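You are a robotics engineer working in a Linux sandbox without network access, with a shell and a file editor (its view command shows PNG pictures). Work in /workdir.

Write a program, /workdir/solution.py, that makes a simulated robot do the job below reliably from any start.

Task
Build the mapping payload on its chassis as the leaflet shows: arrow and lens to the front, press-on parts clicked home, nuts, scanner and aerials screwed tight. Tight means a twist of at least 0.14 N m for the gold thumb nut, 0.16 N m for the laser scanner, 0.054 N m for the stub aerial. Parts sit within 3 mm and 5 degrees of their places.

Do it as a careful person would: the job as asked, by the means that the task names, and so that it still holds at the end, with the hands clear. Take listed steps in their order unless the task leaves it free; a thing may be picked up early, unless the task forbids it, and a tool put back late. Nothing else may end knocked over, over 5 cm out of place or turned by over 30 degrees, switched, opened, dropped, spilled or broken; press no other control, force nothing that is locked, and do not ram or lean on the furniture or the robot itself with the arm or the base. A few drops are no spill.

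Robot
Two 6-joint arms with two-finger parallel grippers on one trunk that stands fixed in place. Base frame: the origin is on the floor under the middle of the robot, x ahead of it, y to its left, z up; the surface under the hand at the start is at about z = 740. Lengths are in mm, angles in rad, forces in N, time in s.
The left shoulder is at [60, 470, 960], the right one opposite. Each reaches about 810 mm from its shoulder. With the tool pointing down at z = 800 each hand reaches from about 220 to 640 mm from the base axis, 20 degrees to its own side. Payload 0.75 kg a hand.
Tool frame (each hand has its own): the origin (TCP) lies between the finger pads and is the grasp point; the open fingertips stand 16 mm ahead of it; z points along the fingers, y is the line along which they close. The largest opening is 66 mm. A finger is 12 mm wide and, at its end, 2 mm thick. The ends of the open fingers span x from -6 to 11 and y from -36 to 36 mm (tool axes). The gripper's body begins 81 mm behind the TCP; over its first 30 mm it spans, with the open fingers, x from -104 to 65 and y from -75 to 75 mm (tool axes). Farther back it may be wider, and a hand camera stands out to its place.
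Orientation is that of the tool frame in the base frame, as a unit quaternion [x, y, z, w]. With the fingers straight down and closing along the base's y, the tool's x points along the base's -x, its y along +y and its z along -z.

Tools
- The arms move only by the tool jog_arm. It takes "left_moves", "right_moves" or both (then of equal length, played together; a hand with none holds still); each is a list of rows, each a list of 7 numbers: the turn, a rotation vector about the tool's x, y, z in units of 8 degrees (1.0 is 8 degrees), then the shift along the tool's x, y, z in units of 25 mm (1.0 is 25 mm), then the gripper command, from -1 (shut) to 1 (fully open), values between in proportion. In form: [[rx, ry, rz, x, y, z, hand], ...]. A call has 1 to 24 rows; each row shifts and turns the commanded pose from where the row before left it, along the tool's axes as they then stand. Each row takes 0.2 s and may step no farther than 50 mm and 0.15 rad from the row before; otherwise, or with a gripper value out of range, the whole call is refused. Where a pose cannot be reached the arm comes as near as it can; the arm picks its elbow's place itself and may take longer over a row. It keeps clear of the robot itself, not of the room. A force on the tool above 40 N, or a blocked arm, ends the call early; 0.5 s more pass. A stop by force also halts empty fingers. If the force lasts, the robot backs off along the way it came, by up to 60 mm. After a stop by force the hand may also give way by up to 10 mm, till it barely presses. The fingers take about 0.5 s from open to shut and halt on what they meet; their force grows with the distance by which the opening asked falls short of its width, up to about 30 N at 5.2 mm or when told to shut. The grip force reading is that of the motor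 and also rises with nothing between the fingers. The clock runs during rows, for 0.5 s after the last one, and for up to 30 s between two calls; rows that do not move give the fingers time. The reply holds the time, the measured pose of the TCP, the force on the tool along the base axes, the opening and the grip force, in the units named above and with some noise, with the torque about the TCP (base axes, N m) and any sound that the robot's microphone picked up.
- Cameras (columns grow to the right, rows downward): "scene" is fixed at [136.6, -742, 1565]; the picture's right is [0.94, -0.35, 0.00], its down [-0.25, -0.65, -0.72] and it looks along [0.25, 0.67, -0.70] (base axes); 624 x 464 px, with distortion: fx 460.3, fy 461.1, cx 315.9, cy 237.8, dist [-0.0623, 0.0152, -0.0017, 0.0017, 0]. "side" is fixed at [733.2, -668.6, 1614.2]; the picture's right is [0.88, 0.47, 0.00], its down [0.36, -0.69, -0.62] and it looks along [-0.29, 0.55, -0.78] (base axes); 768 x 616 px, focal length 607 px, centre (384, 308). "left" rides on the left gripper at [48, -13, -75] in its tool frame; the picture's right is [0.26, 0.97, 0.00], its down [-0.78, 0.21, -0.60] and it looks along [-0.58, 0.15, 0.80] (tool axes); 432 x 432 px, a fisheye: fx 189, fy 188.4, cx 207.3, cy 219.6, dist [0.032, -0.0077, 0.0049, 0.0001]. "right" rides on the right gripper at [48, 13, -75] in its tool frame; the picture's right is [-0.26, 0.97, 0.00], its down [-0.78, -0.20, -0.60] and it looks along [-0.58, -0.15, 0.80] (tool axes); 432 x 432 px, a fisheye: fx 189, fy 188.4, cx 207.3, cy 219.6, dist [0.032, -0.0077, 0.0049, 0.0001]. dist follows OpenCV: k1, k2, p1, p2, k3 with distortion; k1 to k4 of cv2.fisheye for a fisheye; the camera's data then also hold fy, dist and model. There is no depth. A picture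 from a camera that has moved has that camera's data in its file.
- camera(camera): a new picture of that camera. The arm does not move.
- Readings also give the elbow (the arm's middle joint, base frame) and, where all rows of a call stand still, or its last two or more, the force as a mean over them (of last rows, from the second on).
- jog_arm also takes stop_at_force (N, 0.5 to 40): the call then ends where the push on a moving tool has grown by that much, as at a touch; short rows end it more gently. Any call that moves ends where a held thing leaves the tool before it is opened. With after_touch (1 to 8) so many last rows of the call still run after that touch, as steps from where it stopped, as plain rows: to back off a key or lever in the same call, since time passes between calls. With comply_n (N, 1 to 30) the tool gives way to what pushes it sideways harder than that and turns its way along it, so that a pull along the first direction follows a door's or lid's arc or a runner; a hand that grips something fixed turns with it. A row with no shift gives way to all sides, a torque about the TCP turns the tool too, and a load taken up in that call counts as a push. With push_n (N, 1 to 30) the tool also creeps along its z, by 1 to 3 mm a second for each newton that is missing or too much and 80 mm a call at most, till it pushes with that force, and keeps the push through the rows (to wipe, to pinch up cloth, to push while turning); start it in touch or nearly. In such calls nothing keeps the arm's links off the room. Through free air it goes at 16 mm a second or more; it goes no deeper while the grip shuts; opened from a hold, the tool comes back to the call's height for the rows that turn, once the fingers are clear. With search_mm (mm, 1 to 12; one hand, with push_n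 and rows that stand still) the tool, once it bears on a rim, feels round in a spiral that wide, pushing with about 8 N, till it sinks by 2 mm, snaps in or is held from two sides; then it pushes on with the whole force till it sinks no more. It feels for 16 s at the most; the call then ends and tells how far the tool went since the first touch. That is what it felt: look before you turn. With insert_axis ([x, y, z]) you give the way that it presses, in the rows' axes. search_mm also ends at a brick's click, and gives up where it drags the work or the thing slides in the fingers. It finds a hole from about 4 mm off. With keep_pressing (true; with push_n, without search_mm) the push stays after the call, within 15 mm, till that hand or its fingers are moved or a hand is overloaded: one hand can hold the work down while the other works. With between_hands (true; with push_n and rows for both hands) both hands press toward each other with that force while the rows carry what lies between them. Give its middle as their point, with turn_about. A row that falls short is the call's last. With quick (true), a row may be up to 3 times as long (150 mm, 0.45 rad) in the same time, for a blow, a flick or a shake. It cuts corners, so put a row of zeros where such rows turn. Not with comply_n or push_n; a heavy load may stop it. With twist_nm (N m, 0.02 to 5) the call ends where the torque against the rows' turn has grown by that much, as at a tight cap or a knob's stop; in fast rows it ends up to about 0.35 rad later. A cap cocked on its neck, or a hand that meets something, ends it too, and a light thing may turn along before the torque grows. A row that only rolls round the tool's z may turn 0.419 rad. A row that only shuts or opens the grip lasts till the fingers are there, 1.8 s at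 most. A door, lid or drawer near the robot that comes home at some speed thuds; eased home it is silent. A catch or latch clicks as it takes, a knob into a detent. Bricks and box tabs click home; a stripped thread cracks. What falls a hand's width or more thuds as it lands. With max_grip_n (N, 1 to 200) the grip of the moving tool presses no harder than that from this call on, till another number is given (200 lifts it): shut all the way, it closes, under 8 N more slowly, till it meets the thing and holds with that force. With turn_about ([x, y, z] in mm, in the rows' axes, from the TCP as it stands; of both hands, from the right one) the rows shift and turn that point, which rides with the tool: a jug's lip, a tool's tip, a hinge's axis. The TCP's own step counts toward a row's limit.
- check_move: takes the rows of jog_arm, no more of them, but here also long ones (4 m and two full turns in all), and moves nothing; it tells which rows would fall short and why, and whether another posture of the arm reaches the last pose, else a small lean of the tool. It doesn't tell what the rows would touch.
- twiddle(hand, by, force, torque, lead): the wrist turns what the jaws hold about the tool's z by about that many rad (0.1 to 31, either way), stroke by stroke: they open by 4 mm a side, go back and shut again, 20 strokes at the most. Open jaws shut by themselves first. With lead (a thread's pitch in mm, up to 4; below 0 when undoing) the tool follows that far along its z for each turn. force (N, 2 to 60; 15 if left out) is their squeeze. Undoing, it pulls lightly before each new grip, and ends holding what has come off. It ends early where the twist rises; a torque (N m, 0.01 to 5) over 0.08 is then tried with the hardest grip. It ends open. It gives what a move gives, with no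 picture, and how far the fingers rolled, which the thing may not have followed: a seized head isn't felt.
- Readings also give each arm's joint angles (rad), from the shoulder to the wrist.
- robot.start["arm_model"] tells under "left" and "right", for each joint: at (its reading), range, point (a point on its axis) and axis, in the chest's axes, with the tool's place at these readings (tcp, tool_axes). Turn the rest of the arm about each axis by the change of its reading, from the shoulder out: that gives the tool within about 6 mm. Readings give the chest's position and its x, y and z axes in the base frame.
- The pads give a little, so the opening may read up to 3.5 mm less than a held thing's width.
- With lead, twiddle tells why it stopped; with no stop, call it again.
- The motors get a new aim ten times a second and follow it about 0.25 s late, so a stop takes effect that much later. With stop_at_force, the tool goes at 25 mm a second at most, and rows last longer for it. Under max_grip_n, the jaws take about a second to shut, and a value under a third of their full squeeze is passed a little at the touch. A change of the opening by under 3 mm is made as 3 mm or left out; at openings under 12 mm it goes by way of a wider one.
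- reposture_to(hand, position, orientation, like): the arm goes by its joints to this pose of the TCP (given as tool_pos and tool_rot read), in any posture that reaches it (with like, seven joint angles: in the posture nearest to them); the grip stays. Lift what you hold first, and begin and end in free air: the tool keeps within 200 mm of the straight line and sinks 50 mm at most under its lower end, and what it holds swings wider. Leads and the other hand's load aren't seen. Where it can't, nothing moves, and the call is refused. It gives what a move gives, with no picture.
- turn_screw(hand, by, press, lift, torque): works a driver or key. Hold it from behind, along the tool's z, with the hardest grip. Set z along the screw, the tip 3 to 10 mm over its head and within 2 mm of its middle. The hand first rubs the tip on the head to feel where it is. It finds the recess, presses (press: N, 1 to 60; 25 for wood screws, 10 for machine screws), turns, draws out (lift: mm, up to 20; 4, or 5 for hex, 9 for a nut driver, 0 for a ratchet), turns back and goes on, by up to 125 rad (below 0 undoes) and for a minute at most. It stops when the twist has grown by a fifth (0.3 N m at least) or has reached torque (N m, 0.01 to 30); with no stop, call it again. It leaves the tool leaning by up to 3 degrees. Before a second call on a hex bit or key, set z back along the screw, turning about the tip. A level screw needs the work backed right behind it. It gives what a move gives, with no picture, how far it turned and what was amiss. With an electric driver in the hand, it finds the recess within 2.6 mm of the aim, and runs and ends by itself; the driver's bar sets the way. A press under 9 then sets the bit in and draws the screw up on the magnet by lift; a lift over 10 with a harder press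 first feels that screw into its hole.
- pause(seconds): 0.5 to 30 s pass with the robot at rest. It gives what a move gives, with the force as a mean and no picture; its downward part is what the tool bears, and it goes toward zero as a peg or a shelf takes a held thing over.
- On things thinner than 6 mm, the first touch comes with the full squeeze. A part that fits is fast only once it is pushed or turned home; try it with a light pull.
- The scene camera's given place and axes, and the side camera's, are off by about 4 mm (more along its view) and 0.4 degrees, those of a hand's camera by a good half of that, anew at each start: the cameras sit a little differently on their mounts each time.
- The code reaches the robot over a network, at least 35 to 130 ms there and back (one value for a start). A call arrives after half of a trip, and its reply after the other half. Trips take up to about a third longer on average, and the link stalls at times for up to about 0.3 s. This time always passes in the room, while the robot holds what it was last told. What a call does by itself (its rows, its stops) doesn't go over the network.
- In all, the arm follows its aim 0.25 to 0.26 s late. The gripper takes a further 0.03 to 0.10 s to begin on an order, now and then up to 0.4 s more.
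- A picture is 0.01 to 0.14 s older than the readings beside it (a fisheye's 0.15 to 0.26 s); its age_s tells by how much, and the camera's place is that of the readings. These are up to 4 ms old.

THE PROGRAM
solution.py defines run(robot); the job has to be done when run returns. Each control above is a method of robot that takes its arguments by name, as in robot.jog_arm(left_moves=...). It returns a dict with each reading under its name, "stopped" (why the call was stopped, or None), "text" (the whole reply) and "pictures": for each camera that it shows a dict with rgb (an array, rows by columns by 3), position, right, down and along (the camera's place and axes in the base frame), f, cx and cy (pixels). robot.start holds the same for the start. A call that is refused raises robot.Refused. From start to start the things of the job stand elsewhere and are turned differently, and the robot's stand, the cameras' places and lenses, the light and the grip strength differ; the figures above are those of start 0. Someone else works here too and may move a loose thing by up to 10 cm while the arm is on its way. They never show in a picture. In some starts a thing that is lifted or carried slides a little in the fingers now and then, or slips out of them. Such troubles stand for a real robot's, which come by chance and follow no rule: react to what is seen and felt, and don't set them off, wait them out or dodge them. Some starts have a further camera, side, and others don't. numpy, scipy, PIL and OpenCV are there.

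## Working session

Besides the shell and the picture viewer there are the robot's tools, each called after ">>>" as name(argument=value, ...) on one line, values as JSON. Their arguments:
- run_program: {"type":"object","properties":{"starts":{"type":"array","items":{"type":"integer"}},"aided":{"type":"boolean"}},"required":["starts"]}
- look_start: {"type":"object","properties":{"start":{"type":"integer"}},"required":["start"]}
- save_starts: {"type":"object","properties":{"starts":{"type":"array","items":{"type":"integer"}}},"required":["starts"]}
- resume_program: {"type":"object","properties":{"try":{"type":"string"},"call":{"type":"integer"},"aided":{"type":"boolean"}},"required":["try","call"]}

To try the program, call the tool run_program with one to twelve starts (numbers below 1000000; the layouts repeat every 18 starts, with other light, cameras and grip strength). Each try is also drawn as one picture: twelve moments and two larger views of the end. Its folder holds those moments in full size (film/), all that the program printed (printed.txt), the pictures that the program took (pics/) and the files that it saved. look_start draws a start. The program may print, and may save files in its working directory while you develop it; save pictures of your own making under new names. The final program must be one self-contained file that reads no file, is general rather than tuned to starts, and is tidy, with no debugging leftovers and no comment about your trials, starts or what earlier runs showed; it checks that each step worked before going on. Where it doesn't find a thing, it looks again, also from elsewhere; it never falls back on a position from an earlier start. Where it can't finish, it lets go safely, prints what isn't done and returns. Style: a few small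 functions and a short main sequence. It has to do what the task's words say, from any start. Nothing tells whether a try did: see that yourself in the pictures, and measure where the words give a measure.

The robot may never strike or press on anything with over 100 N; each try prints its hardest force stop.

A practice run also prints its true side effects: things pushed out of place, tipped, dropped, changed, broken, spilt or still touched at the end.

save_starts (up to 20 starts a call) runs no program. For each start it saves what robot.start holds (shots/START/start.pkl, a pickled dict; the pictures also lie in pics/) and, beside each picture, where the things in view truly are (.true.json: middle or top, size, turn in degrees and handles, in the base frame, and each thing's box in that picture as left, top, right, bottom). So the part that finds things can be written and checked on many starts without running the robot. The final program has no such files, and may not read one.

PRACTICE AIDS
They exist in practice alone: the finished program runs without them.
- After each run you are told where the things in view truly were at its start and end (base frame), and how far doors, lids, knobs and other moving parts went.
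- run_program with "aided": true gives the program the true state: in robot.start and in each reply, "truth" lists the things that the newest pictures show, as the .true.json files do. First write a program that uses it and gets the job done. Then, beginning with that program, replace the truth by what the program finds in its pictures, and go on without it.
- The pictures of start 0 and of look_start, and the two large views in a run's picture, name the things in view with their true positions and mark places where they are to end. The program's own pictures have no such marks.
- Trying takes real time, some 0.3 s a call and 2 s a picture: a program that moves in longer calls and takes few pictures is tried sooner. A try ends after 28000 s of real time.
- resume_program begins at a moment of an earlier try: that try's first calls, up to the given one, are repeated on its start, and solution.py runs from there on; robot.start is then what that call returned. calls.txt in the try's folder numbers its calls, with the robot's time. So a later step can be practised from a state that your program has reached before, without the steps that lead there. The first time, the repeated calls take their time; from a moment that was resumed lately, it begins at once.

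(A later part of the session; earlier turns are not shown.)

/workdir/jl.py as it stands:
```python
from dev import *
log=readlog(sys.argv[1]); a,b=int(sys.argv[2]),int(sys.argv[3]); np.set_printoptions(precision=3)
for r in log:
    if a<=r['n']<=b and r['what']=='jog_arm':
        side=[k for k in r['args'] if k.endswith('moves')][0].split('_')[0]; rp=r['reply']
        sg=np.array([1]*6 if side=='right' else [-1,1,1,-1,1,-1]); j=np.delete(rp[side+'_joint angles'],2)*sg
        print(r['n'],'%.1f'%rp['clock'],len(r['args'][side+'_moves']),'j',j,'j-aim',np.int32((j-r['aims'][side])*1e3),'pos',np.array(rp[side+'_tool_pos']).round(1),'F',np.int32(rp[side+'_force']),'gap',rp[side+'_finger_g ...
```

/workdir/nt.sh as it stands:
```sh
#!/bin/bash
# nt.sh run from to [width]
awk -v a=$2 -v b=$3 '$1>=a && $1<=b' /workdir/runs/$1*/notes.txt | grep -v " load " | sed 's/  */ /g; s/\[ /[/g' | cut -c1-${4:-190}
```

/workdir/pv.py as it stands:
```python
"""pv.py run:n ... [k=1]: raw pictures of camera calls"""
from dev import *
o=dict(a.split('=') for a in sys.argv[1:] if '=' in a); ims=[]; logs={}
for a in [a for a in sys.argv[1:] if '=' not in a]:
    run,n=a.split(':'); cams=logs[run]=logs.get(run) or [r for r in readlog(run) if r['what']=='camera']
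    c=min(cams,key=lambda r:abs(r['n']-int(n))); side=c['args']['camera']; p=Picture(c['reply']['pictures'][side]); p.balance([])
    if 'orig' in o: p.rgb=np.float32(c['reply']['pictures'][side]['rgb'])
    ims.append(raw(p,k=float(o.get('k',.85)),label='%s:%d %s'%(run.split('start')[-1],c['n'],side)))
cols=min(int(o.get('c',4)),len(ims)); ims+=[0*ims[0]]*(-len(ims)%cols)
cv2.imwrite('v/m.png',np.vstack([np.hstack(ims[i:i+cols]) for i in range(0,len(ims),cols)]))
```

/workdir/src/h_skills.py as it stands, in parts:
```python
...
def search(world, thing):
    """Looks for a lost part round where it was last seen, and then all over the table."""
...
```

View /workdir/v/m.png

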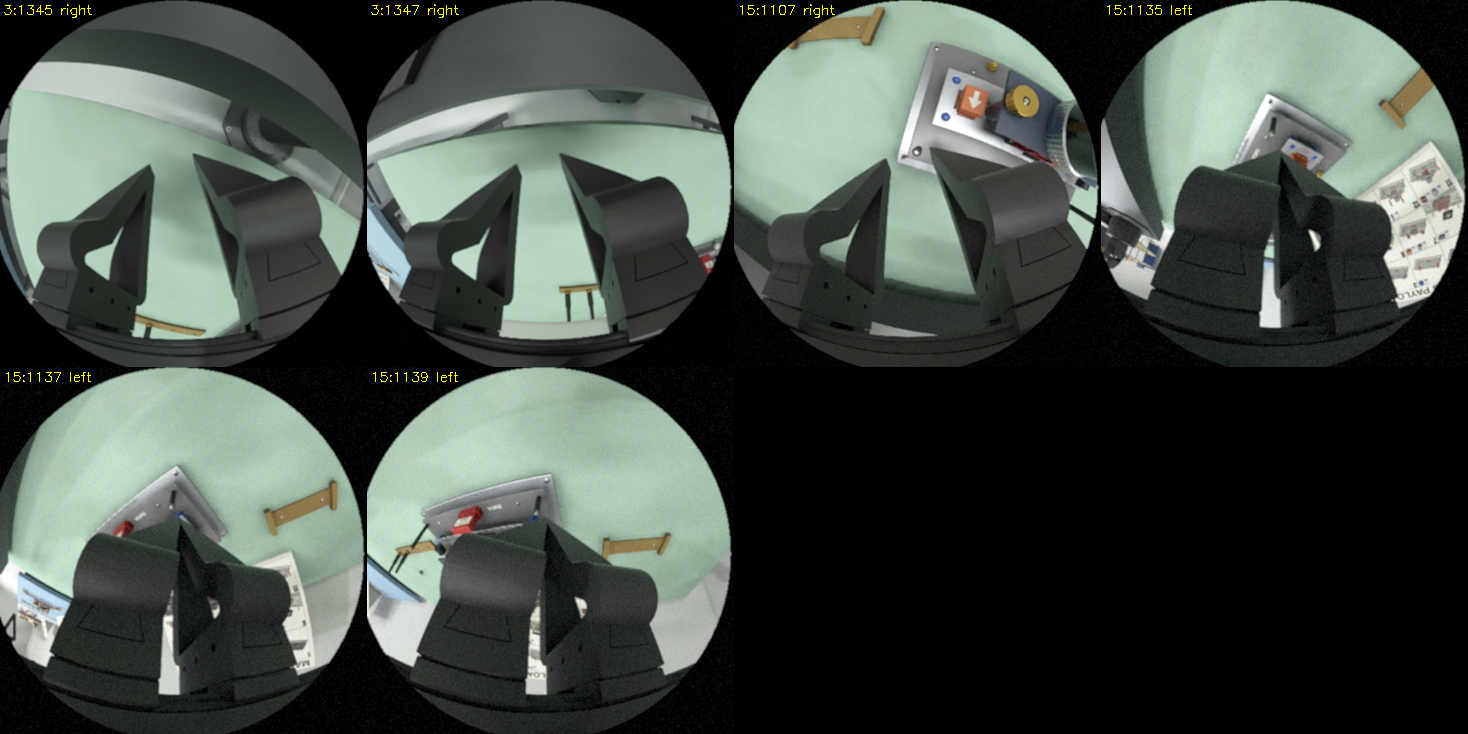

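```bash
cd /workdir && cat runs/033_start*/notes.txt | grep " inspect " | python3 -c "
import sys,re,collections
d=collections.defaultdict(list)
for l in sys.stdin:
    m=re.search(r'inspect ([a-z ]+?) (-?[\d.]+)(.*)',l); k,s,rest=m.groups(); t=re.search(r'd\[(.*?)\]',rest)
    off=max(abs(int(x)) for x in t.group(1).split()) if t else -1
    d[k].append((float(s),off))
for k,v in d.items(): print(k,'true:',sorted(s for s,o in v if o<12)[:7],'n',len(v),'false:',sorted(s for s,o in v if o>=12)[-6:])
"; for s in 0 2 3 6 7 9 10 17; do awk '/CHECKPOINT step15 /,/CHECKPOINT step17 /' runs/033_start$s/notes.txt | grep -E "sweep|push .* 1 $|sink" | sed 's/^[0-9]* [0-9]*s //' | tr '\n' ' ' | cut -c1-620; echo; done
```

```text
damper true: [0.66, 0.73, 0.76, 0.79, 0.84, 0.84, 0.86] n 67 false: [-0.08, -0.06, -0.05]
deck true: [0.61, 0.61, 0.62, 0.67, 0.74, 0.74, 0.75] n 20 false: [0.36]
board true: [0.95, 1.03, 1.05, 1.06, 1.09, 1.11, 1.13] n 10 false: []
heat sink true: [0.69, 0.8, 0.82, 0.86, 0.9, 0.9, 0.91] n 13 false: []
fan true: [1.25, 1.32, 1.36, 1.39, 1.41, 1.42, 1.42] n 12 false: []
camera true: [0.94, 0.97, 0.98, 0.98, 0.99, 1.0, 1.0] n 18 false: []
motion sensor true: [0.75, 0.8, 0.88, 0.89, 0.9, 0.91, 0.93] n 9 false: []
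bridge true: [0.88, 0.93, 0.96, 0.97, 1.02, 1.02, 1.02] n 13 false: [0.21]
nut true: [0.56, 0.85, 0.87, 0.9, 0.93, 0.93, 0.96] n 23 false: []
scanner true: [0.99, 1.05, 1.08, 1.1, 1.12, 1.12, 1.12] n 9 false: []
drive true: [0.92, 0.97, 0.98, 0.98, 1.04, 1.04, 1.05] n 10 false: []
marker true: [-0.08, 0.33, 0.36, 0.38, 0.38, 0.39, 0.4] n 36 false: []
aerial true: [0.67, 0.73, 0.73, 0.77, 0.77, 0.78, 0.78] n 18 false: [0.8, 0.8, 0.82, 0.83, 0.84, 0.85]
sweep -0.22 (-1.7 -0.4 6.2) (-2.1 -0.4 6.1) (-2.2 -0.3 6.2) (-0.7 -0.1 5.5) (-0.5 -0.4 1.6) False False push 9 [ 0.74  0.09 -1.2 ] [-1.58 -3.18 13.89] 1  sweep 0.09 (-2.9 -0.2 6.8) (-2.9 -0.1 6.8) (-2.0 -0.1 6.8) (-0.8 0.1 6.7) (-0.1 -1.0 3.7) False False sink [ 0.   -0.8   2.12] [ 3.51  3.65 -1.13] push 9 [ 0.81  0.11 -1.74] [-1.77 -0.99 17.  ] 1  

sweep 0.10 (-1.1 -0.1 7.2) (-1.2 -0.0 7.2) (-1.4 -0.0 7.3) (-1.4 -0.1 7.2) (-0.3 -0.4 6.6) (0.3 -0.2 2.6) False False sink [ 1.55 -0.41  2.2 ] [ 6.01  8.58 13.34] push 6 [-0.41 -0.22 -0.97] [-1.95 -1.05 13.22] 1  sweep 0.20 (-3.5 -0.4 7.2) (-3.4 -0.3 7.2) (-2.3 0.2 7.3) (-1.2 0.5 7.4) (-0.9 0.6 7.3) (0.7 1.0 7.3) (1.6 1.2 7.5) (1.9 1.3 7.4) (3.9 1.5 7.2) False False sweep 1.89 (-2.7 1.6 7.7) (-2.8 1.6 7.6) (-2.6 1.6 7.6) (-1.4 1.8 7.6) (-0.5 1.9 7.4) (1.0 1.9 7.5) (1.7 2.1 7.5) (2.7 2.1 7.4) (3.0 2.1 7.4) (3.6 3.4 4.3) False False sink [3.44 3.23 1.35] [7.56 7.35 0.96] sweep -1.57 (-1.7 -2.8 3.3) False False sink

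sweep 0.50 (-3.3 -0.7 7.3) (-2.7 -0.8 7.3) (-2.0 -0.8 7.1) (-0.2 -0.4 6.1) (-0.6 -0.2 2.5) False False push 9 [ 0.55  0.66 -1.56] [-0.12 -0.46 15.8 ] 1  

sweep 0.08 (-2.7 0.4 6.0) (-2.9 0.4 6.1) (-2.8 0.5 6.1) (-2.6 0.4 6.1) (-1.1 0.8 5.9) (-0.2 0.1 4.9) (-0.1 -0.2 1.5) False False push 9 [ 0.5  -0.17 -1.42] [ 0.26 -0.39 14.87] 1  sweep -0.24 (-4.2 -0.7 6.2) (-3.6 -0.8 6.2) (-3.3 -0.7 5.9) (-2.1 -0.6 6.1) (-0.8 -0.8 6.1) (0.4 -0.7 5.8) (1.9 -0.9 5.9) (2.8 -1.6 5.6) (3.0 -1.6 5.7) False False sweep 2.10 (-3.7 2.0 6.8) (-3.7 2.1 6.8) (-3.5 2.0 6.9) (-2.0 2.1 6.6) (-1.7 2.1 6.6) (0.3 1.2 5.3) (0.6 1.1 5.1) (0.7 1.1 5.1) (1.2 1.0 4.9) (2.1 -0.0 4.5) False False sink [ 2.95 -1.33  1.74] [ 1.12  1.22 14.67] push 9 [ 0.38  0.24 -1.33] [ 0.96 -0.06 19.54] 1  

sweep -0.50 (-3.1 0.7 6.6) (-3.0 0.7 6.5) (-2.8 0.7 6.6) (-2.7 0.7 6.6) (-0.9 0.2 6.6) (0.3 0.1 5.5) (0.7 -0.1 2.1) False False push 9 [ 1.14 -0.47 -1.73] [-7.19  9.72 15.37] 1  sweep 0.04 (-2.1 0.3 5.6) (-2.0 0.4 5.6) (-2.0 0.5 5.6) (-1.8 0.7 2.3) False False push 9 [ 0.21  0.96 -1.41] [-6.6  -7.75 13.45] 1  

sweep -0.25 (-2.2 0.6 7.0) (-2.3 0.5 7.1) (-2.2 0.5 7.1) (-2.1 0.5 7.0) (-0.5 0.2 6.2) (0.1 0.6 6.1) (0.4 0.7 6.0) (0.6 0.8 5.9) (0.5 0.8 5.9) (0.7 0.9 6.0) (0.8 1.0 5.9) False False sweep 1.90 (-2.8 1.8 7.3) (-2.4 1.9 7.3) (-2.3 1.8 7.3) (-1.0 2.1 6.8) (-0.7 1.9 6.4) (-0.4 2.0 3.6) False False sink [-0.54  2.03  2.24] [ 7.49 -5.87 -0.37] push 6 [-0.03  0.06 -1.35] [ 3.28 -3.03 13.66] 1  sweep -0.19 (-2.5 0.7 5.1) (-2.3 0.7 4.9) (-2.2 0.6 4.8) (-1.8 0.6 2.2) False False push 12 [ 0.79  1.18 -2.23] [-0.36 -0.28 17.45] 1  

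sweep 0.07 (-2.8 -0.3 4.3) (-3.0 0.5 0.7) False False push 12 [ 0.65 -0.45 -1.07] [ 1.02  1.75 19.21] 1  sweep 0.07 (-2.7 -0.1 5.6) (-1.8 1.3 2.4) False False push 15 [ 0.85 -0.07 -2.88] [-1.01 -1.03 22.32] 1  

sweep 0.49 (-2.3 0.1 6.0) (-2.2 0.2 5.9) (-1.8 -0.3 5.3) (-1.5 -0.6 1.5) False False push 12 [ 0.83 -0.83 -1.05] [-11.09  10.38  18.65] 1  sweep 0.21 (-0.5 0.3 6.2) (-0.5 0.2 6.1) (0.1 -0.1 5.0) (0.1 -0.3 1.8) False False push 12 [ 0.49  0.24 -1.51] [-6.46 -5.09 18.88] 1  
```

View /workdir/runs/033_start15/film.png

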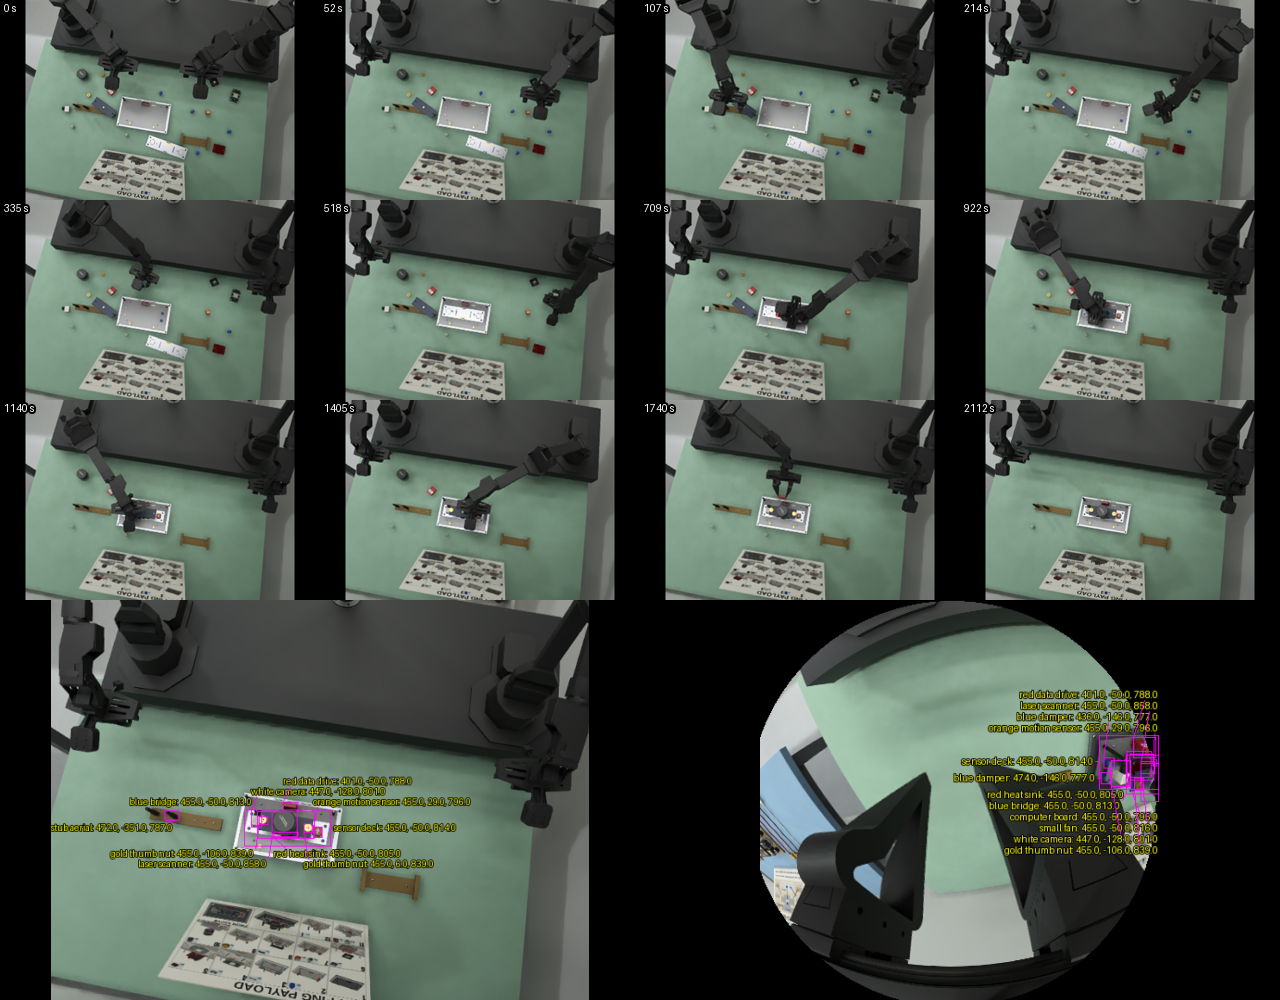

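```bash
cd /workdir && ./nt.sh 033_start15 1056 1089 220 | grep -v " load "; python3 jl.py 033_start15 1081 1106 | cut -c1-175; python3 fv.py 033_start15:1068:marker 033_start15:1072:marker 033_start15:1076:marker 033_start15:1078:marker 033_start15:1093:marker 033_start15:1099:marker 033_start15:1107:marker c=4 half=20 bare=1
```

```text
1058 1774s inspect marker 0.97 
1058 1774s PLAN marker 1.13 right True [0.17 0.29 -0.94] [0.3 0.17 -0.94] [396.03 62.77 801.85]
1069 1793s at marker right miss [-1.19 0.42 0.69] q 0.46
1072 1796s held 0.63 [3.41 -0.06 -2.7 -0.41 -0.58 -0.21] gap 17.20 of 18
1076 1813s look 0.61 0.56 [-7.69 -1.9 26.86] 
1078 1815s look 0.61 0.61 [-6.57 -0.93 16.76] 
1081 1818.3 2 j [ 1.075  0.873  1.031 -0.246  0.92  -2.47 ] j-aim [-2  4 -9 -2 19 -1] pos [386.6  52.7 823.1] F [-11 -22  12] gap 17.2 
1082 1819.1 1 j [ 1.075  0.874  1.031 -0.246  0.922 -2.47 ] j-aim [-2  2 -1 -3 16  0] pos [386.8  52.8 823.2] F [-12 -21  12] gap 17.2 
1083 1819.9 1 j [ 1.073  0.88   1.018 -0.246  0.925 -2.475] j-aim [-4  4 -5 -4 15 -3] pos [388.8  53.8 823.4] F [-10 -21  11] gap 17.2 
1084 1820.7 1 j [ 1.072  0.885  1.011 -0.246  0.925 -2.475] j-aim [-5  5 -4 -4 11 -1] pos [390.1  54.7 823.5] F [-10 -21  10] gap 17.2 
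1085 1821.5 1 j [ 1.072  0.887  1.005 -0.244  0.93  -2.475] j-aim [-5  3 -1 -3 11  0] pos [390.5  55.  823.5] F [-10 -22   9] gap 17.2 
1086 1822.3 1 j [ 1.072  0.892  0.995 -0.244  0.935 -2.478] j-aim [-4  4 -3 -4 12 -1] pos [391.2  55.7 823.3] F [-10 -24  10] gap 17.2 
1087 1823.2 1 j [ 1.07   0.899  0.983 -0.244  0.941 -2.484] j-aim [-6  6 -6 -5 15 -6] pos [392.5  56.5 823.1] F [-10 -21   9] gap 17.2 
1088 1824.0 1 j [ 1.068  0.904  0.974 -0.241  0.944 -2.489] j-aim [ -8   6  -7  -2  14 -10] pos [393.4  57.2 823. ] F [-10 -22   9] gap 17.2 
1089 1824.8 1 j [ 1.068  0.908  0.967 -0.239  0.946 -2.491] j-aim [ -8   6  -5  -1  12 -10] pos [394.3  57.7 822.7] F [ -9 -21   8] gap 17.2 
1090 1825.6 1 j [ 1.068  0.918  0.949 -0.234  0.946 -2.491] j-aim [ -8  11 -14   2   9  -9] pos [395.1  60.9 821.7] F [ -5 -13   4] gap 17.2 
1091 1826.8 3 j [ 1.068  0.902  0.935 -0.23   0.974 -2.498] j-aim [  1  73 -15   2  13  -2] pos [395.6  61.7 835.2] F [-1 -1 -4] gap 17.2 
1092 1828.9 7 j [ 1.08   0.852  1.03  -0.246  0.925 -2.468] j-aim [  0  67 -24   2  16  -7] pos [385.5  56.8 837.4] F [ 8 13 -2] gap 17.2 
1094 1830.6 4 j [ 1.075  0.887  1.002 -0.222  0.944 -2.489] j-aim [ 3 20 -2  0  2  0] pos [384.9  55.5 823.1] F [ -7 -13   0] gap 17.2 
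1095 1831.6 2 j [ 1.072  0.899  0.99  -0.22   0.946 -2.494] j-aim [  3  23 -10   1  15  -4] pos [387.1  56.5 820.2] F [ -6 -13   1] gap 17.2 
1096 1832.6 2 j [ 1.07   0.901  0.988 -0.218  0.942 -2.496] j-aim [  1  13 -15   1  10  -6] pos [387.4  56.7 819.2] F [-4 -8  7] gap 17.2 
1097 1833.6 2 j [ 1.072  0.904  0.983 -0.22   0.942 -2.494] j-aim [ -1  20 -10   6  13 -13] pos [387.9  57.6 819. ] F [ -7 -14   3] gap 17.2 
1098 1835.0 4 j [ 1.072  0.906  0.981 -0.223  0.937 -2.491] j-aim [ -1  10 -15   1   6 -10] pos [388.3  58.8 818.5] F [-4 -8  5] gap 17.2 
1100 1836.7 4 j [ 1.072  0.908  0.981 -0.223  0.937 -2.489] j-aim [ -2  -2 -11   0   7  -7] pos [388.4  58.9 818.4] F [ -7 -14  12] gap 17.2 
1101 1838.1 4 j [ 1.073  0.909  0.977 -0.225  0.939 -2.487] j-aim [ -1 -12 -19  -3   7  -5] pos [388.4  59.  818.3] F [ -8 -15  16] gap 17.2 
1102 1839.5 4 j [ 1.073  0.911  0.97  -0.223  0.946 -2.489] j-aim [ -1 -22 -29  -4  13  -7] pos [388.4  59.2 818.3] F [ -6 -12  20] gap 17.2 
1103 1840.9 4 j [ 1.073  0.913  0.97  -0.223  0.946 -2.489] j-aim [ -1 -32 -32  -6  11  -7] pos [388.4  59.3 818.2] F [ -5 -11  24] gap 17.2 
1104 1841.9 2 j [ 1.073  0.915  0.965 -0.22   0.953 -2.491] j-aim [  0  46 -17   5  15  -7] pos [388.2  59.6 818.6] F [0 0 0] gap 17.2 
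1105 1842.9 2 j [ 1.073  0.915  0.965 -0.22   0.951 -2.491] j-aim [  0  46 -17   5  13  -7] pos [388.3  60.1 818.9] F [ 0 -1  0] gap 27.3 
1106 1844.5 5 j [ 1.073  0.876  0.932 -0.206  1.019 -2.508] j-aim [ 0 68 -8  5  7  0] pos [387.8  60.7 849.3] F [-1 -1 -4] gap 27.3 thud
```

View /workdir/v/m.png

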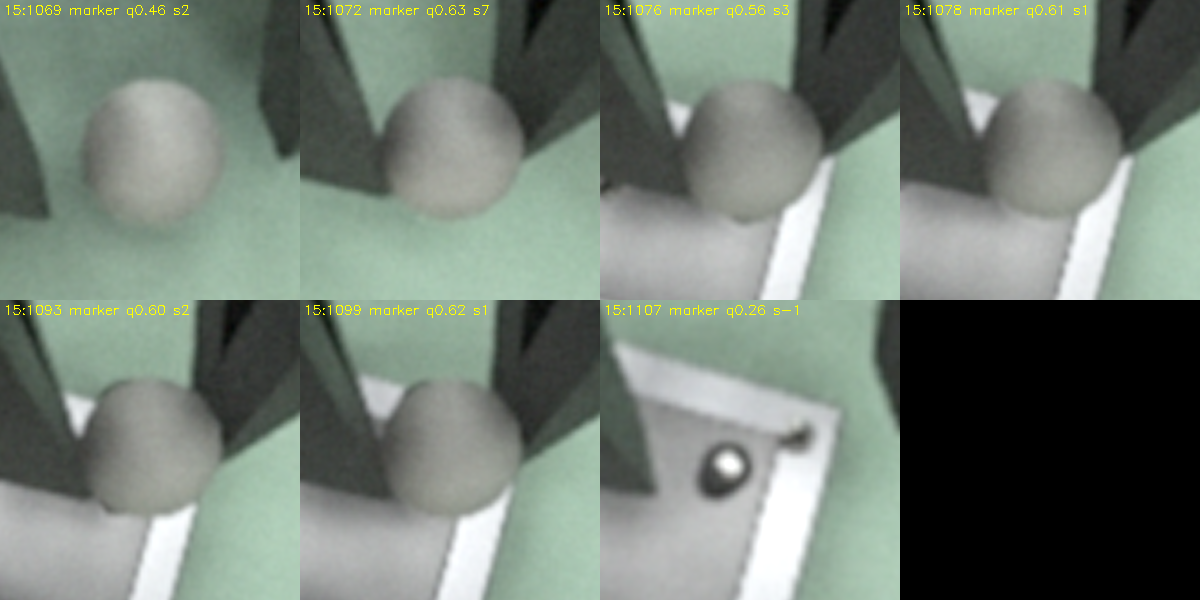

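```bash
cd /workdir && echo "-- 17 drive"; ./nt.sh 033_start17 1250 1290 170 | grep -v " load "; echo "-- 14 damper"; ./nt.sh 033_start14 66 190 170 | grep -E "PLAN|at d|held|SETB|set down|lies|inspect"; echo "-- 12 camera"; ./nt.sh 033_start12 455 495 170 | grep -v " load "
```

```text
-- 17 drive
1250 2135s look 0.63 0.55 0.67 [-0.06 -0.17 0.53] TRUE [555 -50 858] d[3 0 0] yaw -124(109) tilt 0(0) foot 832
1250 2135s CHECKPOINT step14 call 1250
1254 2143s inspect drive 1.05 TRUE [669 -417 746] d[3 1 0] yaw -164(-0) tilt 90(90) foot 740
1254 2143s PLAN drive 6.35 right False [0.25 -0.04 -0.97] [-0.24 -0.09 -0.97] [284.39 -84.71 745.79]
1263 2159s at drive right miss [-1.01 -0.34 -0.18] q 0.76
1266 2162s held 0.71 [3.92 1.3 -1. -5.07 1.07 15.47] gap 44.20 of 53.94
1266 2162s SETBACK the drive lies askew in the fingers
1274 2174s set down [-0.84 -0.41 -3.72 -0.28 0.42 0.31]
1276 2177s ** thud 
1278 2178s lies 0.17 TRUE [431 -308 746] d[8 8 102] yaw 146(2) tilt 90(91) foot 740
1285 2192s inspect drive 0.98 TRUE [431 -308 746] d[4 0 0] yaw 146(0) tilt 90(90) foot 740
1285 2192s PLAN drive 2.87 right True [-0.36 -0.54 -0.76] [0.77 0. -0.64] [503.41 -49.62 765.78]
-- 14 damper
69 162s inspect damper 0.92 TRUE [561 162 748] d[-4 -3 0] yaw -164(0) tilt 90(90) foot 740
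69 162s PLAN damper 7.56 left False [0.17 0.05 -0.98] [-0.05 0.17 -0.98] [482.99 429.86 747.9 ]
77 172s at damper left miss [-0.75 0.36 0.25] q 0.50
80 175s held 0.57 [5.61 0.36 1.15 0.07 -0.47 0.72] gap 11.50 of 16
80 175s SETBACK the damper lies askew in the fingers
88 188s set down [-0.25 0.15 -3.06 0.17 0.23 -0.14]
92 192s lies 0.19 TRUE [440 464 748] d[40 -24 100] yaw -166(92) tilt 90(89) foot 738
99 207s inspect damper -0.08 TRUE [672 13 748] d[-27 89 0] yaw -160(-50) tilt 90(90) foot 738
109 222s inspect damper 0.91 TRUE [672 13 748] d[-5 -3 0] yaw -160(-91) tilt 90(90) foot 738
109 222s PLAN damper inf left True [0.23 -0.67 -0.71] [0.71 -0. 0.71] [519.88 93.58 766.07]
109 222s SETBACK there is no way to grip the damper
115 233s inspect damper 1.05 TRUE [389 51 748] d[-4 -1 0] yaw 58(0) tilt 90(90) foot 740
115 233s PLAN damper 4.33 left True [0.22 0.36 -0.91] [0.24 -0.88 -0.42] [519.87 93.59 766.07]
121 242s at damper left miss [0.46 1.08 -0.12] q 0.71
124 245s held 0.71 [0.88 0.17 -0.54 0.33 -0.43 -0.44] gap 11.70 of 16
150 278s inspect damper 1.01 TRUE [509 277 748] d[-3 -3 0] yaw -53(-1) tilt 90(90) foot 740
150 278s PLAN damper 3.82 left True [0.25 -0.34 -0.91] [0. -0.91 -0.42] [482.51 93.33 766. ]
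156 288s at damper left miss [-0.14 -0.2 0.33] q 0.73
159 291s held 0.70 [0.5 0.19 1.17 -0.22 0.26 0.26] gap 12.00 of 16
185 329s inspect damper 0.92 TRUE [672 13 748] d[-4 -3 0] yaw -160(-91) tilt 90(90) foot 738
185 329s PLAN damper inf left True [0.23 -0.67 -0.71] [0.71 -0. 0.71] [520.54 -98.69 765.92]
185 329s SETBACK there is no way to grip the damper
-- 12 camera
458 737s look 0.60 0.47 0.57 [0.69 -0.2 0.69] TRUE [506 -1 816] d[0 3 0] yaw -1(0) tilt 0(1) foot 810
458 737s misfit 0.96 1.05 TRUE [506 -1 816] d[0 3 0] yaw -1(0) tilt 0(1) foot 810
459 737s look 0.60 0.49 0.56 [0.47 -0.23 -0.01] TRUE [506 -1 816] d[-1 3 -1] yaw -1(1) tilt 0(0) foot 810
459 737s CHECKPOINT step8 call 459
463 746s inspect camera 0.98 TRUE [620 -20 751] d[0 3 0] yaw -116(8) tilt 90(90) foot 740
463 746s PLAN camera 22.99 right False [0.41 0.49 -0.77] [0.11 0.63 -0.77] [392.86 -149.04 750.94]
472 764s at camera right miss [0.36 -0.96 0.86] q 0.59
473 766s SETBACK the fingers missed the camera
480 774s inspect camera 1.06 TRUE [625 -18 751] d[1 4 0] yaw -145(6) tilt 90(90) foot 740
480 774s PLAN camera 12.99 right False [0.38 0.66 -0.64] [-0. 0.77 -0.64] [396.67 -157.23 750.75]
486 784s at camera right miss [-0.45 -0.74 -0.47] q 0.53
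487 785s SETBACK the fingers missed the camera
493 792s inspect camera 1.04 TRUE [634 -13 751] d[0 4 0] yaw -123(6) tilt 90(90) foot 740
493 792s PLAN camera inf left True [0.88 0.47 -0. ] [0.82 0. -0.58] [506.27 -75.75 786.02]
493 792s SETBACK there is no way to grip the camera
```

```bash
cd /workdir && echo "-- 1 deck"; ./nt.sh 033_start1 305 470 190 | grep -v " load " | head -50
```

```text
-- 1 deck
308 484s sweep -0.12 (-1.7 0.5 6.5) (-1.7 0.5 6.5) (-1.7 0.5 6.5) (-1.4 0.5 6.4) (-1.5 0.6 3.4) False False
309 485s ** snap 
310 487s sink [-1.27 1.04 1.71] [-2.13 -1.53 11.63]
311 487s look 0.45 0.35 [-1.46 0.93 1.73] TRUE [486 -146 777] d[-5 -2 1] yaw -8(-67) tilt 0(2) foot 766
315 491s look 0.51 0.54 [-1.4 0.25 1.98] TRUE [486 -146 777] d[-5 -2 1] yaw -8(-67) tilt 0(2) foot 766
315 491s misfit 2.10 1.98 TRUE [486 -146 777] d[-5 -2 1] yaw -8(-67) tilt 0(2) foot 766
316 491s look 0.51 0.47 [-0.34 -0.17 -0.09] TRUE [486 -146 777] d[-3 -2 -1] yaw -8(-67) tilt 0(0) foot 766
316 491s CHECKPOINT step4 call 316
320 497s inspect deck 0.62 TRUE [564 70 779] d[-1 -2 -1] yaw -6(-1) tilt 0(0) foot 748
320 497s PLAN deck 8.04 left False [0.28 -0.65 -0.7 ] [-0.35 -0.61 -0.71] [300. 20. 740.]
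329 519s at deck left miss [-0.73 -1. -0.5 ] q 0.56
332 522s held 0.55 [1.04 1.29 0.34 -2.02 -0.8 1.95] gap 3.90 of 4.60
333 524s ** None stopped in row 5 (left hand): the force on the tool passed its limit at 40 N (the readings are from after the stop); the commanded pose is now the mea
333 524s SETBACK the left arm was held up
334 526s ** None stopped in row 8 (left hand): the arm was blocked; the commanded pose is now the measured one
337 529s ** None stopped in row 5 (left hand): the force on the tool passed its limit at 40 N (the readings are from after the stop); the commanded pose is now the mea
338 531s ** None stopped in row 7 (left hand): the arm was blocked; the commanded pose is now the measured one
341 534s ** None stopped in row 6 (left hand): the arm was blocked; the commanded pose is now the measured one
342 536s ** None stopped in row 7 (left hand): the arm was blocked; the commanded pose is now the measured one
348 543s search deck 160 0.43 [639.84 122.99 750. ]
352 559s inspect deck 0.36 TRUE [571 162 913] d[100 -54 -158] yaw 24(23) tilt 5(114) foot 874
382 615s SETBACK the deck is nowhere to be seen
421 717s SETBACK the deck is nowhere to be seen
460 818s SETBACK the deck is nowhere to be seen
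307 512s lies 0.59 TRUE [455 214 771] d[5 5 0] yaw -120(0) tilt 0(0) foot 740
307 512s PLAN deck 2.36 left True [-0.32 -0.56 -0.77] [0.01 -0.64 -0.77] [561.99 5.67 783.06]
313 520s at deck left miss [-0.87 0.62 0.41] q 0.53
316 524s held 0.53 [-0.27 0.13 0.3 0.19 0.11 0.01] gap 57.10 of 58
318 529s look 0.57 0.55 [-6.32 -1.29 30.02] TRUE [550 3 844] d[6 6 0] yaw -90(0) tilt 0(0) foot 812
320 531s look 0.59 0.59 [-7.91 -1.84 11.29] TRUE [549 4 825] d[6 6 0] yaw -90(0) tilt 1(0) foot 792
325 536s sweep 0.50 (-3.6 -1.3 5.9) (-3.4 -1.1 5.7) (-2.3 -1.1 2.7) False False
327 539s sink [-2.22 -0.98 2.7 ] [12.85 -8.18 -4.41]
328 539s look 0.61 0.58 [-1.62 -0.7 3.13] TRUE [553 1 817] d[7 6 0] yaw -91(1) tilt 2(2) foot 782
329 541s push 6 [-0.54 0.24 0.21] [18.16 -11.91 -1.34] 0 
333 545s look 0.62 0.54 [-1.44 -1.13 2.89] TRUE [554 1 817] d[6 6 0] yaw -91(0) tilt 2(2) foot 782
333 545s misfit 3.51 6.38 TRUE [554 1 817] d[6 6 0] yaw -91(0) tilt 2(2) foot 782
340 565s push 6 [0.74 -0.63 -0.06] [-4.52 4.03 13.09] 0 
341 566s push 9 [1.05 -0.54 -0.18] [-7.32 6.73 19.18] 0 
342 568s push 12 [1.03 -0.47 -0.19] [-6.18 5.9 20.49] 0 
344 570s SETBACK the deck is not yet home
351 587s inspect deck 0.61 TRUE [554 1 817] d[7 6 -1] yaw -91(0) tilt 2(2) foot 782
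360 606s at deck left miss [-0.76 0.04 0.72] q 0.58
362 609s push 6 [0.18 0.09 -0.02] [-9.96 5.23 11.38] 0 
366 613s look 0.61 0.56 [-1.83 -1.42 2.78] TRUE [553 1 817] d[7 6 0] yaw -91(0) tilt 2(2) foot 782
366 613s misfit 3.99 6.51 TRUE [553 1 817] d[7 6 0] yaw -91(0) tilt 2(2) foot 782
378 640s push 6 [0.37 0. -0.2 ] [-1.98 -2.43 15.57] 0 
379 642s push 9 [0.41 -0.06 -0.29] [-3.85 -4.44 19.25] 0 
380 643s push 12 [0.57 -0.09 -0.27] [-5.94 -7.29 23.5 ] 0 
382 646s SETBACK the deck is not yet home
389 662s inspect deck 0.61 TRUE [553 1 817] d[7 6 -1] yaw -91(1) tilt 2(2) foot 782
```

```bash
cd /workdir && sed -i 's#runs/\$1\*#runs/$1#' nt.sh; cat nt.sh; echo "-- 0 sink"; ./nt.sh 033_start0 376 470 200 | grep -E "sweep|sink \[|misfit|SETB|PLAN|held|push 12"; echo "-- 3 sink"; ./nt.sh 033_start3 410 465 200 | grep -E "sweep|sink \[|misfit|SETB|PLAN|held|push 12";  echo "-- 3 bridge"; ./nt.sh 033_start3 585 690 200 | grep -vE " load |push"
```

```text
#!/bin/bash
# nt.sh run from to [width]
awk -v a=$2 -v b=$3 '$1>=a && $1<=b' /workdir/runs/$1/notes.txt | grep -v " load " | sed 's/  */ /g; s/\[ /[/g' | cut -c1-${4:-190}
-- 0 sink
377 545s sweep 0.50 (-2.7 -0.4 8.2) (-2.8 -0.5 8.2) (-2.7 -0.5 8.1) (-2.7 -0.4 8.2) (-2.2 -0.5 8.3) (-1.1 -0.9 2.3) False False
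383 550s misfit 0.75 4.93 TRUE [505 1 805] d[-2 -3 3] yaw 90(-1) tilt 0(2) foot 796
392 572s push 12 [0.53 -0.41 -0.53] [-6.53 7.42 19.15] 0 
394 574s SETBACK the heat sink is not yet home
414 608s misfit 0.77 2.55 TRUE [505 0 805] d[-2 -3 0] yaw 90(-0) tilt 0(2) foot 796
427 633s push 12 [0.44 -0.2 -0.72] [-1.83 0.36 23.28] 0 
429 635s SETBACK the heat sink is not yet home
453 678s misfit 0.46 1.53 TRUE [505 0 805] d[-2 -3 0] yaw 90(-1) tilt 0(1) foot 796
460 693s PLAN fan 1.54 left True [0.12 0.48 -0.87] [-0. -0.5 -0.87] [503.03 -2.62 809.86]
469 704s held 0.70 [-0.43 0.23 0.02 -0.09 -0.25 -0.05] gap 38.90 of 40
-- 3 sink
413 675s sweep -0.50 (-1.6 1.3 7.8) (-1.5 1.2 7.8) (-1.3 0.9 7.7) (-0.7 0.9 7.8) (-0.2 0.0 2.7) False False
415 678s sink [1.09 0.15 0.83] [-3.72 3.45 7.53]
421 684s misfit 0.65 2.77 TRUE [556 0 805] d[-2 0 1] yaw 90(1) tilt 0(1) foot 796
435 713s push 12 [0.23 0.07 -0.72] [-3.9 -4.5 19.2] 0 
437 716s SETBACK the heat sink is not yet home
463 764s misfit 0.95 1.00 TRUE [556 0 805] d[-2 -1 0] yaw 90(0) tilt 0(1) foot 796
-- 3 bridge
586 960s inspect bridge 0.97 TRUE [638 -205 767] d[0 0 0] yaw 111(0) tilt 0(0) foot 740
586 960s PLAN bridge 6.86 right False [0.33 0.01 -0.94] [-0.22 0.26 -0.94] [280. 0. 740.]
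589 970s SETBACK the bridge is not where it was
596 986s inspect bridge 0.21 TRUE [704 -279 767] d[-33 71 -11] yaw 106(52) tilt 0(68) foot 740
602 997s search bridge 160 0.91 [704.07 -278.49 740. ]
606 1006s inspect bridge 0.96 TRUE [704 -279 767] d[0 0 -1] yaw 106(-0) tilt 0(0) foot 740
606 1006s PLAN bridge 7.94 right False [0.4 0.29 -0.87] [-0.49 0.09 -0.87] [280. -140. 740.]
617 1026s at bridge right miss [-0.03 -1.78 1.25] q 0.70
620 1029s held 0.73 [0.8 0.08 2.05 0.37 0.91 -0.23] gap 8.50 of 9.40
626 1042s set down [-0.05 0.72 -0.3 0.05 0.06 -0.26]
630 1046s lies 0.68 TRUE [281 -139 767] d[-2 -1 0] yaw -120(0) tilt 0(0) foot 740
630 1046s PLAN bridge 2.48 right True [-0.32 -0.56 -0.77] [-0. 0.64 -0.76] [553.65 0.01 786.07]
636 1053s at bridge right miss [-0.9 0.22 -0.14] q 0.71
638 1057s ** None stopped in row 6 (right hand): the held thing left the tool; the commanded pose is now the measured one
638 1057s SETBACK the bridge slipped out of the fingers
646 1069s search bridge 160 1.04 [274.94 -137.48 740. ]
650 1078s inspect bridge 1.08 TRUE [276 -137 767] d[-1 -1 -1] yaw -120(0) tilt 0(0) foot 740
650 1078s PLAN bridge 2.66 right True [-0.29 -0.5 -0.81] [-0. 0.58 -0.82] [553.65 0.01 786.06]
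656 1088s at bridge right miss [-0.5 -0.62 0.7 ] q 0.70
658 1092s ** None stopped in row 5 (right hand): the held thing left the tool; the commanded pose is now the measured one
658 1092s SETBACK the bridge slipped out of the fingers
666 1104s search bridge 160 1.03 [274.94 -137.47 740. ]
670 1113s inspect bridge 1.07 TRUE [274 -136 767] d[-1 -1 -1] yaw -117(1) tilt 0(0) foot 740
670 1113s PLAN bridge 2.79 right True [-0.26 -0.52 -0.82] [-0. 0.58 -0.82] [553.63 -0.02 786.07]
676 1123s at bridge right miss [0.06 0.24 -0.08] q 0.69
679 1127s held 0.67 [0.02 -0.13 -0.92 0.01 -0.06 0.26] gap 47.30 of 48
682 1135s look 0.62 0.46 0.70 [-8.68 -1.02 77.01] TRUE [550 -6 890] d[-2 0 0] yaw 90(0) tilt 1(1) foot 862
684 1137s look 0.62 0.74 0.66 [-5.21 -0.43 66.57] TRUE [552 -4 879] d[-2 0 0] yaw 90(0) tilt 0(0) foot 852
```

```bash
cd /workdir && echo "-- 3 deck"; ./nt.sh 033_start3 268 284 170; python3 jl.py 033_start3 278 281 | cut -c1-170; echo "-- 12 deck"; ./nt.sh 033_start12 282 296 170;  python3 jl.py 033_start12 292 295 | cut -c1-170; echo "-- 9 aerial"; ./nt.sh 033_start9 1452 1466 170; python3 jl.py 033_start9 1456 1463 | cut -c1-170; echo "-- fans"; ./nt.sh 033_start10 484 498 150; ./nt.sh 033_start15 386 400 150; echo "-- 9 damper";  ./nt.sh 033_start9 128 160 150 | grep -E "PLAN|at d|insp"
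```

```text
-- 3 deck
273 459s at deck left miss [0.79 -0.79 0.77] q 0.58
276 462s held 0.60 [0.01 3.34 8.1 -7.53 -1.74 0.32] gap 4.30 of 4.60
280 474s SETBACK the left arm was held up
278 469.4 2 j [-1.346  0.799  1.578  1.175  1.073 -2.321] j-aim [ 0  4  9 -8  0  2] pos [325.5  37.4 794.4] F [0 5 2] gap 2.0 
280 473.8 16 j [-1.365  0.845  1.567  1.232  1.131 -2.374] j-aim [  57 -201  113 -221 -250  131] pos [324.   39.1 787.3] F [-1  6  2] gap 2.0 
281 477.1 13 j [-1.201  0.564  1.573  0.852  1.002 -1.93 ] j-aim [ 164  -67  -12 -332 -190  305] pos [356.9  53.5 870. ] F [ 1  0 -6] gap 1.8 
-- 12 deck
283 473s inspect deck 0.78 TRUE [626 202 783] d[0 3 0] yaw 64(-0) tilt 2(2) foot 748
283 473s PLAN deck 6.18 left False [0.4 -0.08 -0.91] [-0.42 -0.07 -0.91] [480. 440. 740.]
290 487s at deck left miss [0.52 0.67 0.5 ] q 0.60
293 490s held 0.62 [-0.43 -0.36 -2.63 1.11 2.03 -1.67] gap 4.10 of 4.60
294 492s ** None stopped in row 5 (left hand): the arm was blocked; the commanded pose is now the measured one
294 492s SETBACK the left arm was held up
292 490.1 5 j [-0.583  0.909  1.089  0.216  0.792  2.707] j-aim [ 4 83  9 -8  4  7] pos [591.4 156.3 788.6] F [  5  -4 -12] gap 4.1 
294 492.1 24 j [-0.579  0.906  1.068  0.204  0.911  2.691] j-aim [-646  137 -303  225 -481 2780] pos [580.1 167.9 789.9] F [ 1 -1  0] gap 4.1 
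295 494.5 9 j [-0.579  0.784  1.     0.188  1.084  2.679] j-aim [  2  41  -1  -3  25 -43] pos [582.  168.7 877.7] F [-1  0 -6] gap 2.6 
-- 9 aerial
1454 2471s look 0.45 0.64 [-0.36 -0.27 3.2 ] TRUE [563 112 810] d[3 -128 1] yaw -31(16) tilt 0(0) foot 771
1454 2471s regrip [-0.3 -0.01 0.91]
1456 2475s stroke 0.75 twist -0.06 -0.02 [-0.26 0.21 -0.2 -0.21 -0.12 0.15] [-17.3 -15.9 3.8] 8.30
1458 2480s regrip [1.54 1.03 5.45]
1461 2485s ** pop, pop stopped in row 10 (right hand): the arm was blocked (hand on something outside); the commanded pose is now the measured one
1461 2485s stroke 0.88 twist 0.69 0.74 [-1.2 -2.14 0.9 -2.8 -0.52 15.14] [7.1 -1. 4.7] 11.70
1461 2485s SETBACK the right arm was held up
1462 2486s ** snap, snap 
1456 2475.0 10 j [ 0.761  1.03   0.731 -0.119  0.887  0.284] j-aim [ -3 -30  26   5 -11  -6] pos [562.8 -15.5 832.4] F [-17 -15   3] gap 8.3 
1457 2477.1 2 j [ 0.761  1.03   0.73  -0.115  0.888  0.284] j-aim [ -3 -30  25   9 -10  -6] pos [562.5 -15.2 832.6] F [-3 -3  0] gap 18.2 
1458 2479.7 10 j [ 0.635  1.159  0.459  0.377  1.124 -0.782] j-aim [  0 -21  19  -3  -7   0] pos [565.3 -15.  840. ] F [-16 -11   0] gap 18.2 
1459 2480.9 3 j [ 0.635  1.162  0.496  0.38   1.101 -0.784] j-aim [  0 -20  29   0 -18 -10] pos [562.8 -17.5 824.9] F [5 3 1] gap 18.2 
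1460 2482.2 2 j [ 0.634  1.168  0.489  0.384  1.105 -0.782] j-aim [ -1 -14  22   3 -14  -8] pos [563.3 -17.4 824.7] F [6 2 5] gap 12.2 
1461 2484.7 10 j [ 0.73   1.025  0.764  0.021  0.869 -0.072] j-aim [ -35  -42   27  147   -4 -381] pos [559.8 -18.7 823.4] F [ 7 -1  4] gap 11.7 pop, pop
1462 2485.9 2 j [ 0.721  1.025  0.764  0.024  0.867 -0.084] j-aim [ -8   0   0   3  -1 -12] pos [563.5 -22.6 823.9] F [13  3  4] gap 22.4 snap, snap
1463 2488.2 8 j [ 0.726  1.019  0.668  0.009  1.021 -0.061] j-aim [  0  83  46 -15 -33  24] pos [558.6 -24.6 850.8] F [ 17  15 -11] gap 23.9 
-- fans
484 812s inspect fan 1.25 TRUE [666 98 746] d[7 6 -1] yaw 88(0) tilt 0(0) foot 740
484 812s PLAN fan 22.90 left False [0.61 -0.35 -0.71] [0.71 0.02 -0.7 ] [340. 120. 740.]
494 824s at fan left miss [1.05 0.35 0.59] q 0.53
497 828s held 0.40 [4.65 -0.67 -6.65 -3.27 2.58 3.31] gap 42.80 of 53.60
497 828s SETBACK the fan lies askew in the fingers
386 598s look 0.60 0.55 0.49 [0.36 0.03 0.15] TRUE [455 -50 805] d[-3 1 0] yaw -91(1) tilt 0(0) foot 796
386 598s CHECKPOINT step7 call 386
390 606s inspect fan 1.42 TRUE [216 297 746] d[-4 1 -1] yaw -149(0) tilt 0(0) foot 740
390 606s PLAN fan 6.43 left False [-0.5 0. -0.87] [-0.44 -0.24 -0.87] [240. 60. 740.]
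396 613s at fan left miss [-0.03 0.35 0.57] q 0.77
399 618s held 0.33 [12.76 -0.06 8.15 2.99 -9.07 1.14] gap 38.90 of 54.37
399 618s SETBACK the fan lies askew in the fingers
-- 9 damper
129 254s inspect damper 1.03 TRUE [688 249 748] d[5 -5 0] yaw -25(-0) tilt 90(90) foot 740
129 254s PLAN damper 9.37 left False [0.58 -0.27 -0.77] [-0.54 -0.54 -0.64] [320. 200. 740.]
141 277s at damper left miss [7.07 -2.36 22.97] q 0.69
148 291s inspect damper 0.95 TRUE [688 249 748] d[5 -5 0] yaw -25(-0) tilt 90(90) foot 740
148 291s PLAN damper 9.89 left False [0.58 -0.27 -0.77] [0.77 0. -0.64] [360. 140. 740.]
159 312s at damper left miss [4.13 -0.96 13.61] q 0.67
```

```bash
cd /workdir && ./nt.sh 033_start3 258 300 170 | grep -E "PLAN|held|set|lies|SETB|insp|\*\*"; python3 jl.py 033_start3 274 278 | cut -c1-170; python3 jl.py 033_start9 136 140 | cut -c1-170; python3 pv.py 033_start3:276 033_start3:279 033_start3:283 033_start9:141
```

```text
267 450s inspect deck 0.76 TRUE [699 217 780] d[-1 1 0] yaw -103(0) tilt 21(22) foot 740
267 450s PLAN deck 8.89 left False [0.49 -0.26 -0.83] [0.77 0.28 -0.57] [360. 0. 740.]
276 462s held 0.60 [0.01 3.34 8.1 -7.53 -1.74 0.32] gap 4.30 of 4.60
280 474s SETBACK the left arm was held up
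288 488s set down [-1.89 1.67 -5.05 0.36 0.07 -0.1 ]
292 492s lies 0.30 TRUE [334 -84 771] d[-36 -34 101] yaw -25(-59) tilt 0(50) foot 740
300 509s inspect deck 0.75 TRUE [334 -84 771] d[-1 0 0] yaw -25(1) tilt 0(1) foot 740
300 509s PLAN deck 7.36 right False [0.04 0.07 -1. ] [0.09 0. -1. ] [300. -120. 740.]
274 460.8 2 j [-0.274  1.058  0.881 -0.171  0.614  0.286] j-aim [ 0  6 14 -3  2  7] pos [711.2 266.1 783.5] F [-7  1  3] gap 4.2 
275 462.4 5 j [-0.272  1.014  0.878 -0.161  0.668  0.276] j-aim [ 0 60 14 -5 -3 12] pos [710.6 267.7 808. ] F [ 6 -2 -6] gap 4.3 
277 468.4 24 j [-1.346  0.787  1.58   1.171  1.077 -2.314] j-aim [  0  -7  11 -12   4   9] pos [325.6  36.7 799.3] F [-1  4  2] gap 2.0 
278 469.4 2 j [-1.346  0.799  1.578  1.175  1.073 -2.321] j-aim [ 0  4  9 -8  0  2] pos [325.5  37.4 794.4] F [0 5 2] gap 2.0 
136 271.8 5 j [-0.326  0.976  1.136 -0.215  0.346 -2.876] j-aim [  0 -32   1  -1   6  -7] pos [686.  242.5 771.4] F [-16   4  20] gap 30.2 
137 272.9 2 j [-0.326  0.974  1.136 -0.208  0.349 -2.887] j-aim [  0 -24 -15 -11 -12  -2] pos [685.5 243.  771.4] F [13 -5 15] gap 30.2 
138 274.3 4 j [-0.326  0.974  1.138 -0.215  0.342 -2.871] j-aim [  0 -47  -8 -18   2  -2] pos [685.9 242.5 771.6] F [-4  0 25] gap 30.2 
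139 275.3 2 j [-0.328  0.972  1.14  -0.195  0.353 -2.887] j-aim [ -2 -32 -13 -11 -14  -3] pos [684.6 243.4 770.8] F [14 -5 16] gap 30.2 
140 276.8 4 j [-0.326  0.972  1.143 -0.211  0.337 -2.88 ] j-aim [  0 -56  -5  -1  -3  -9] pos [686.  243.2 771.6] F [-7  2 28] gap 30.2 
```

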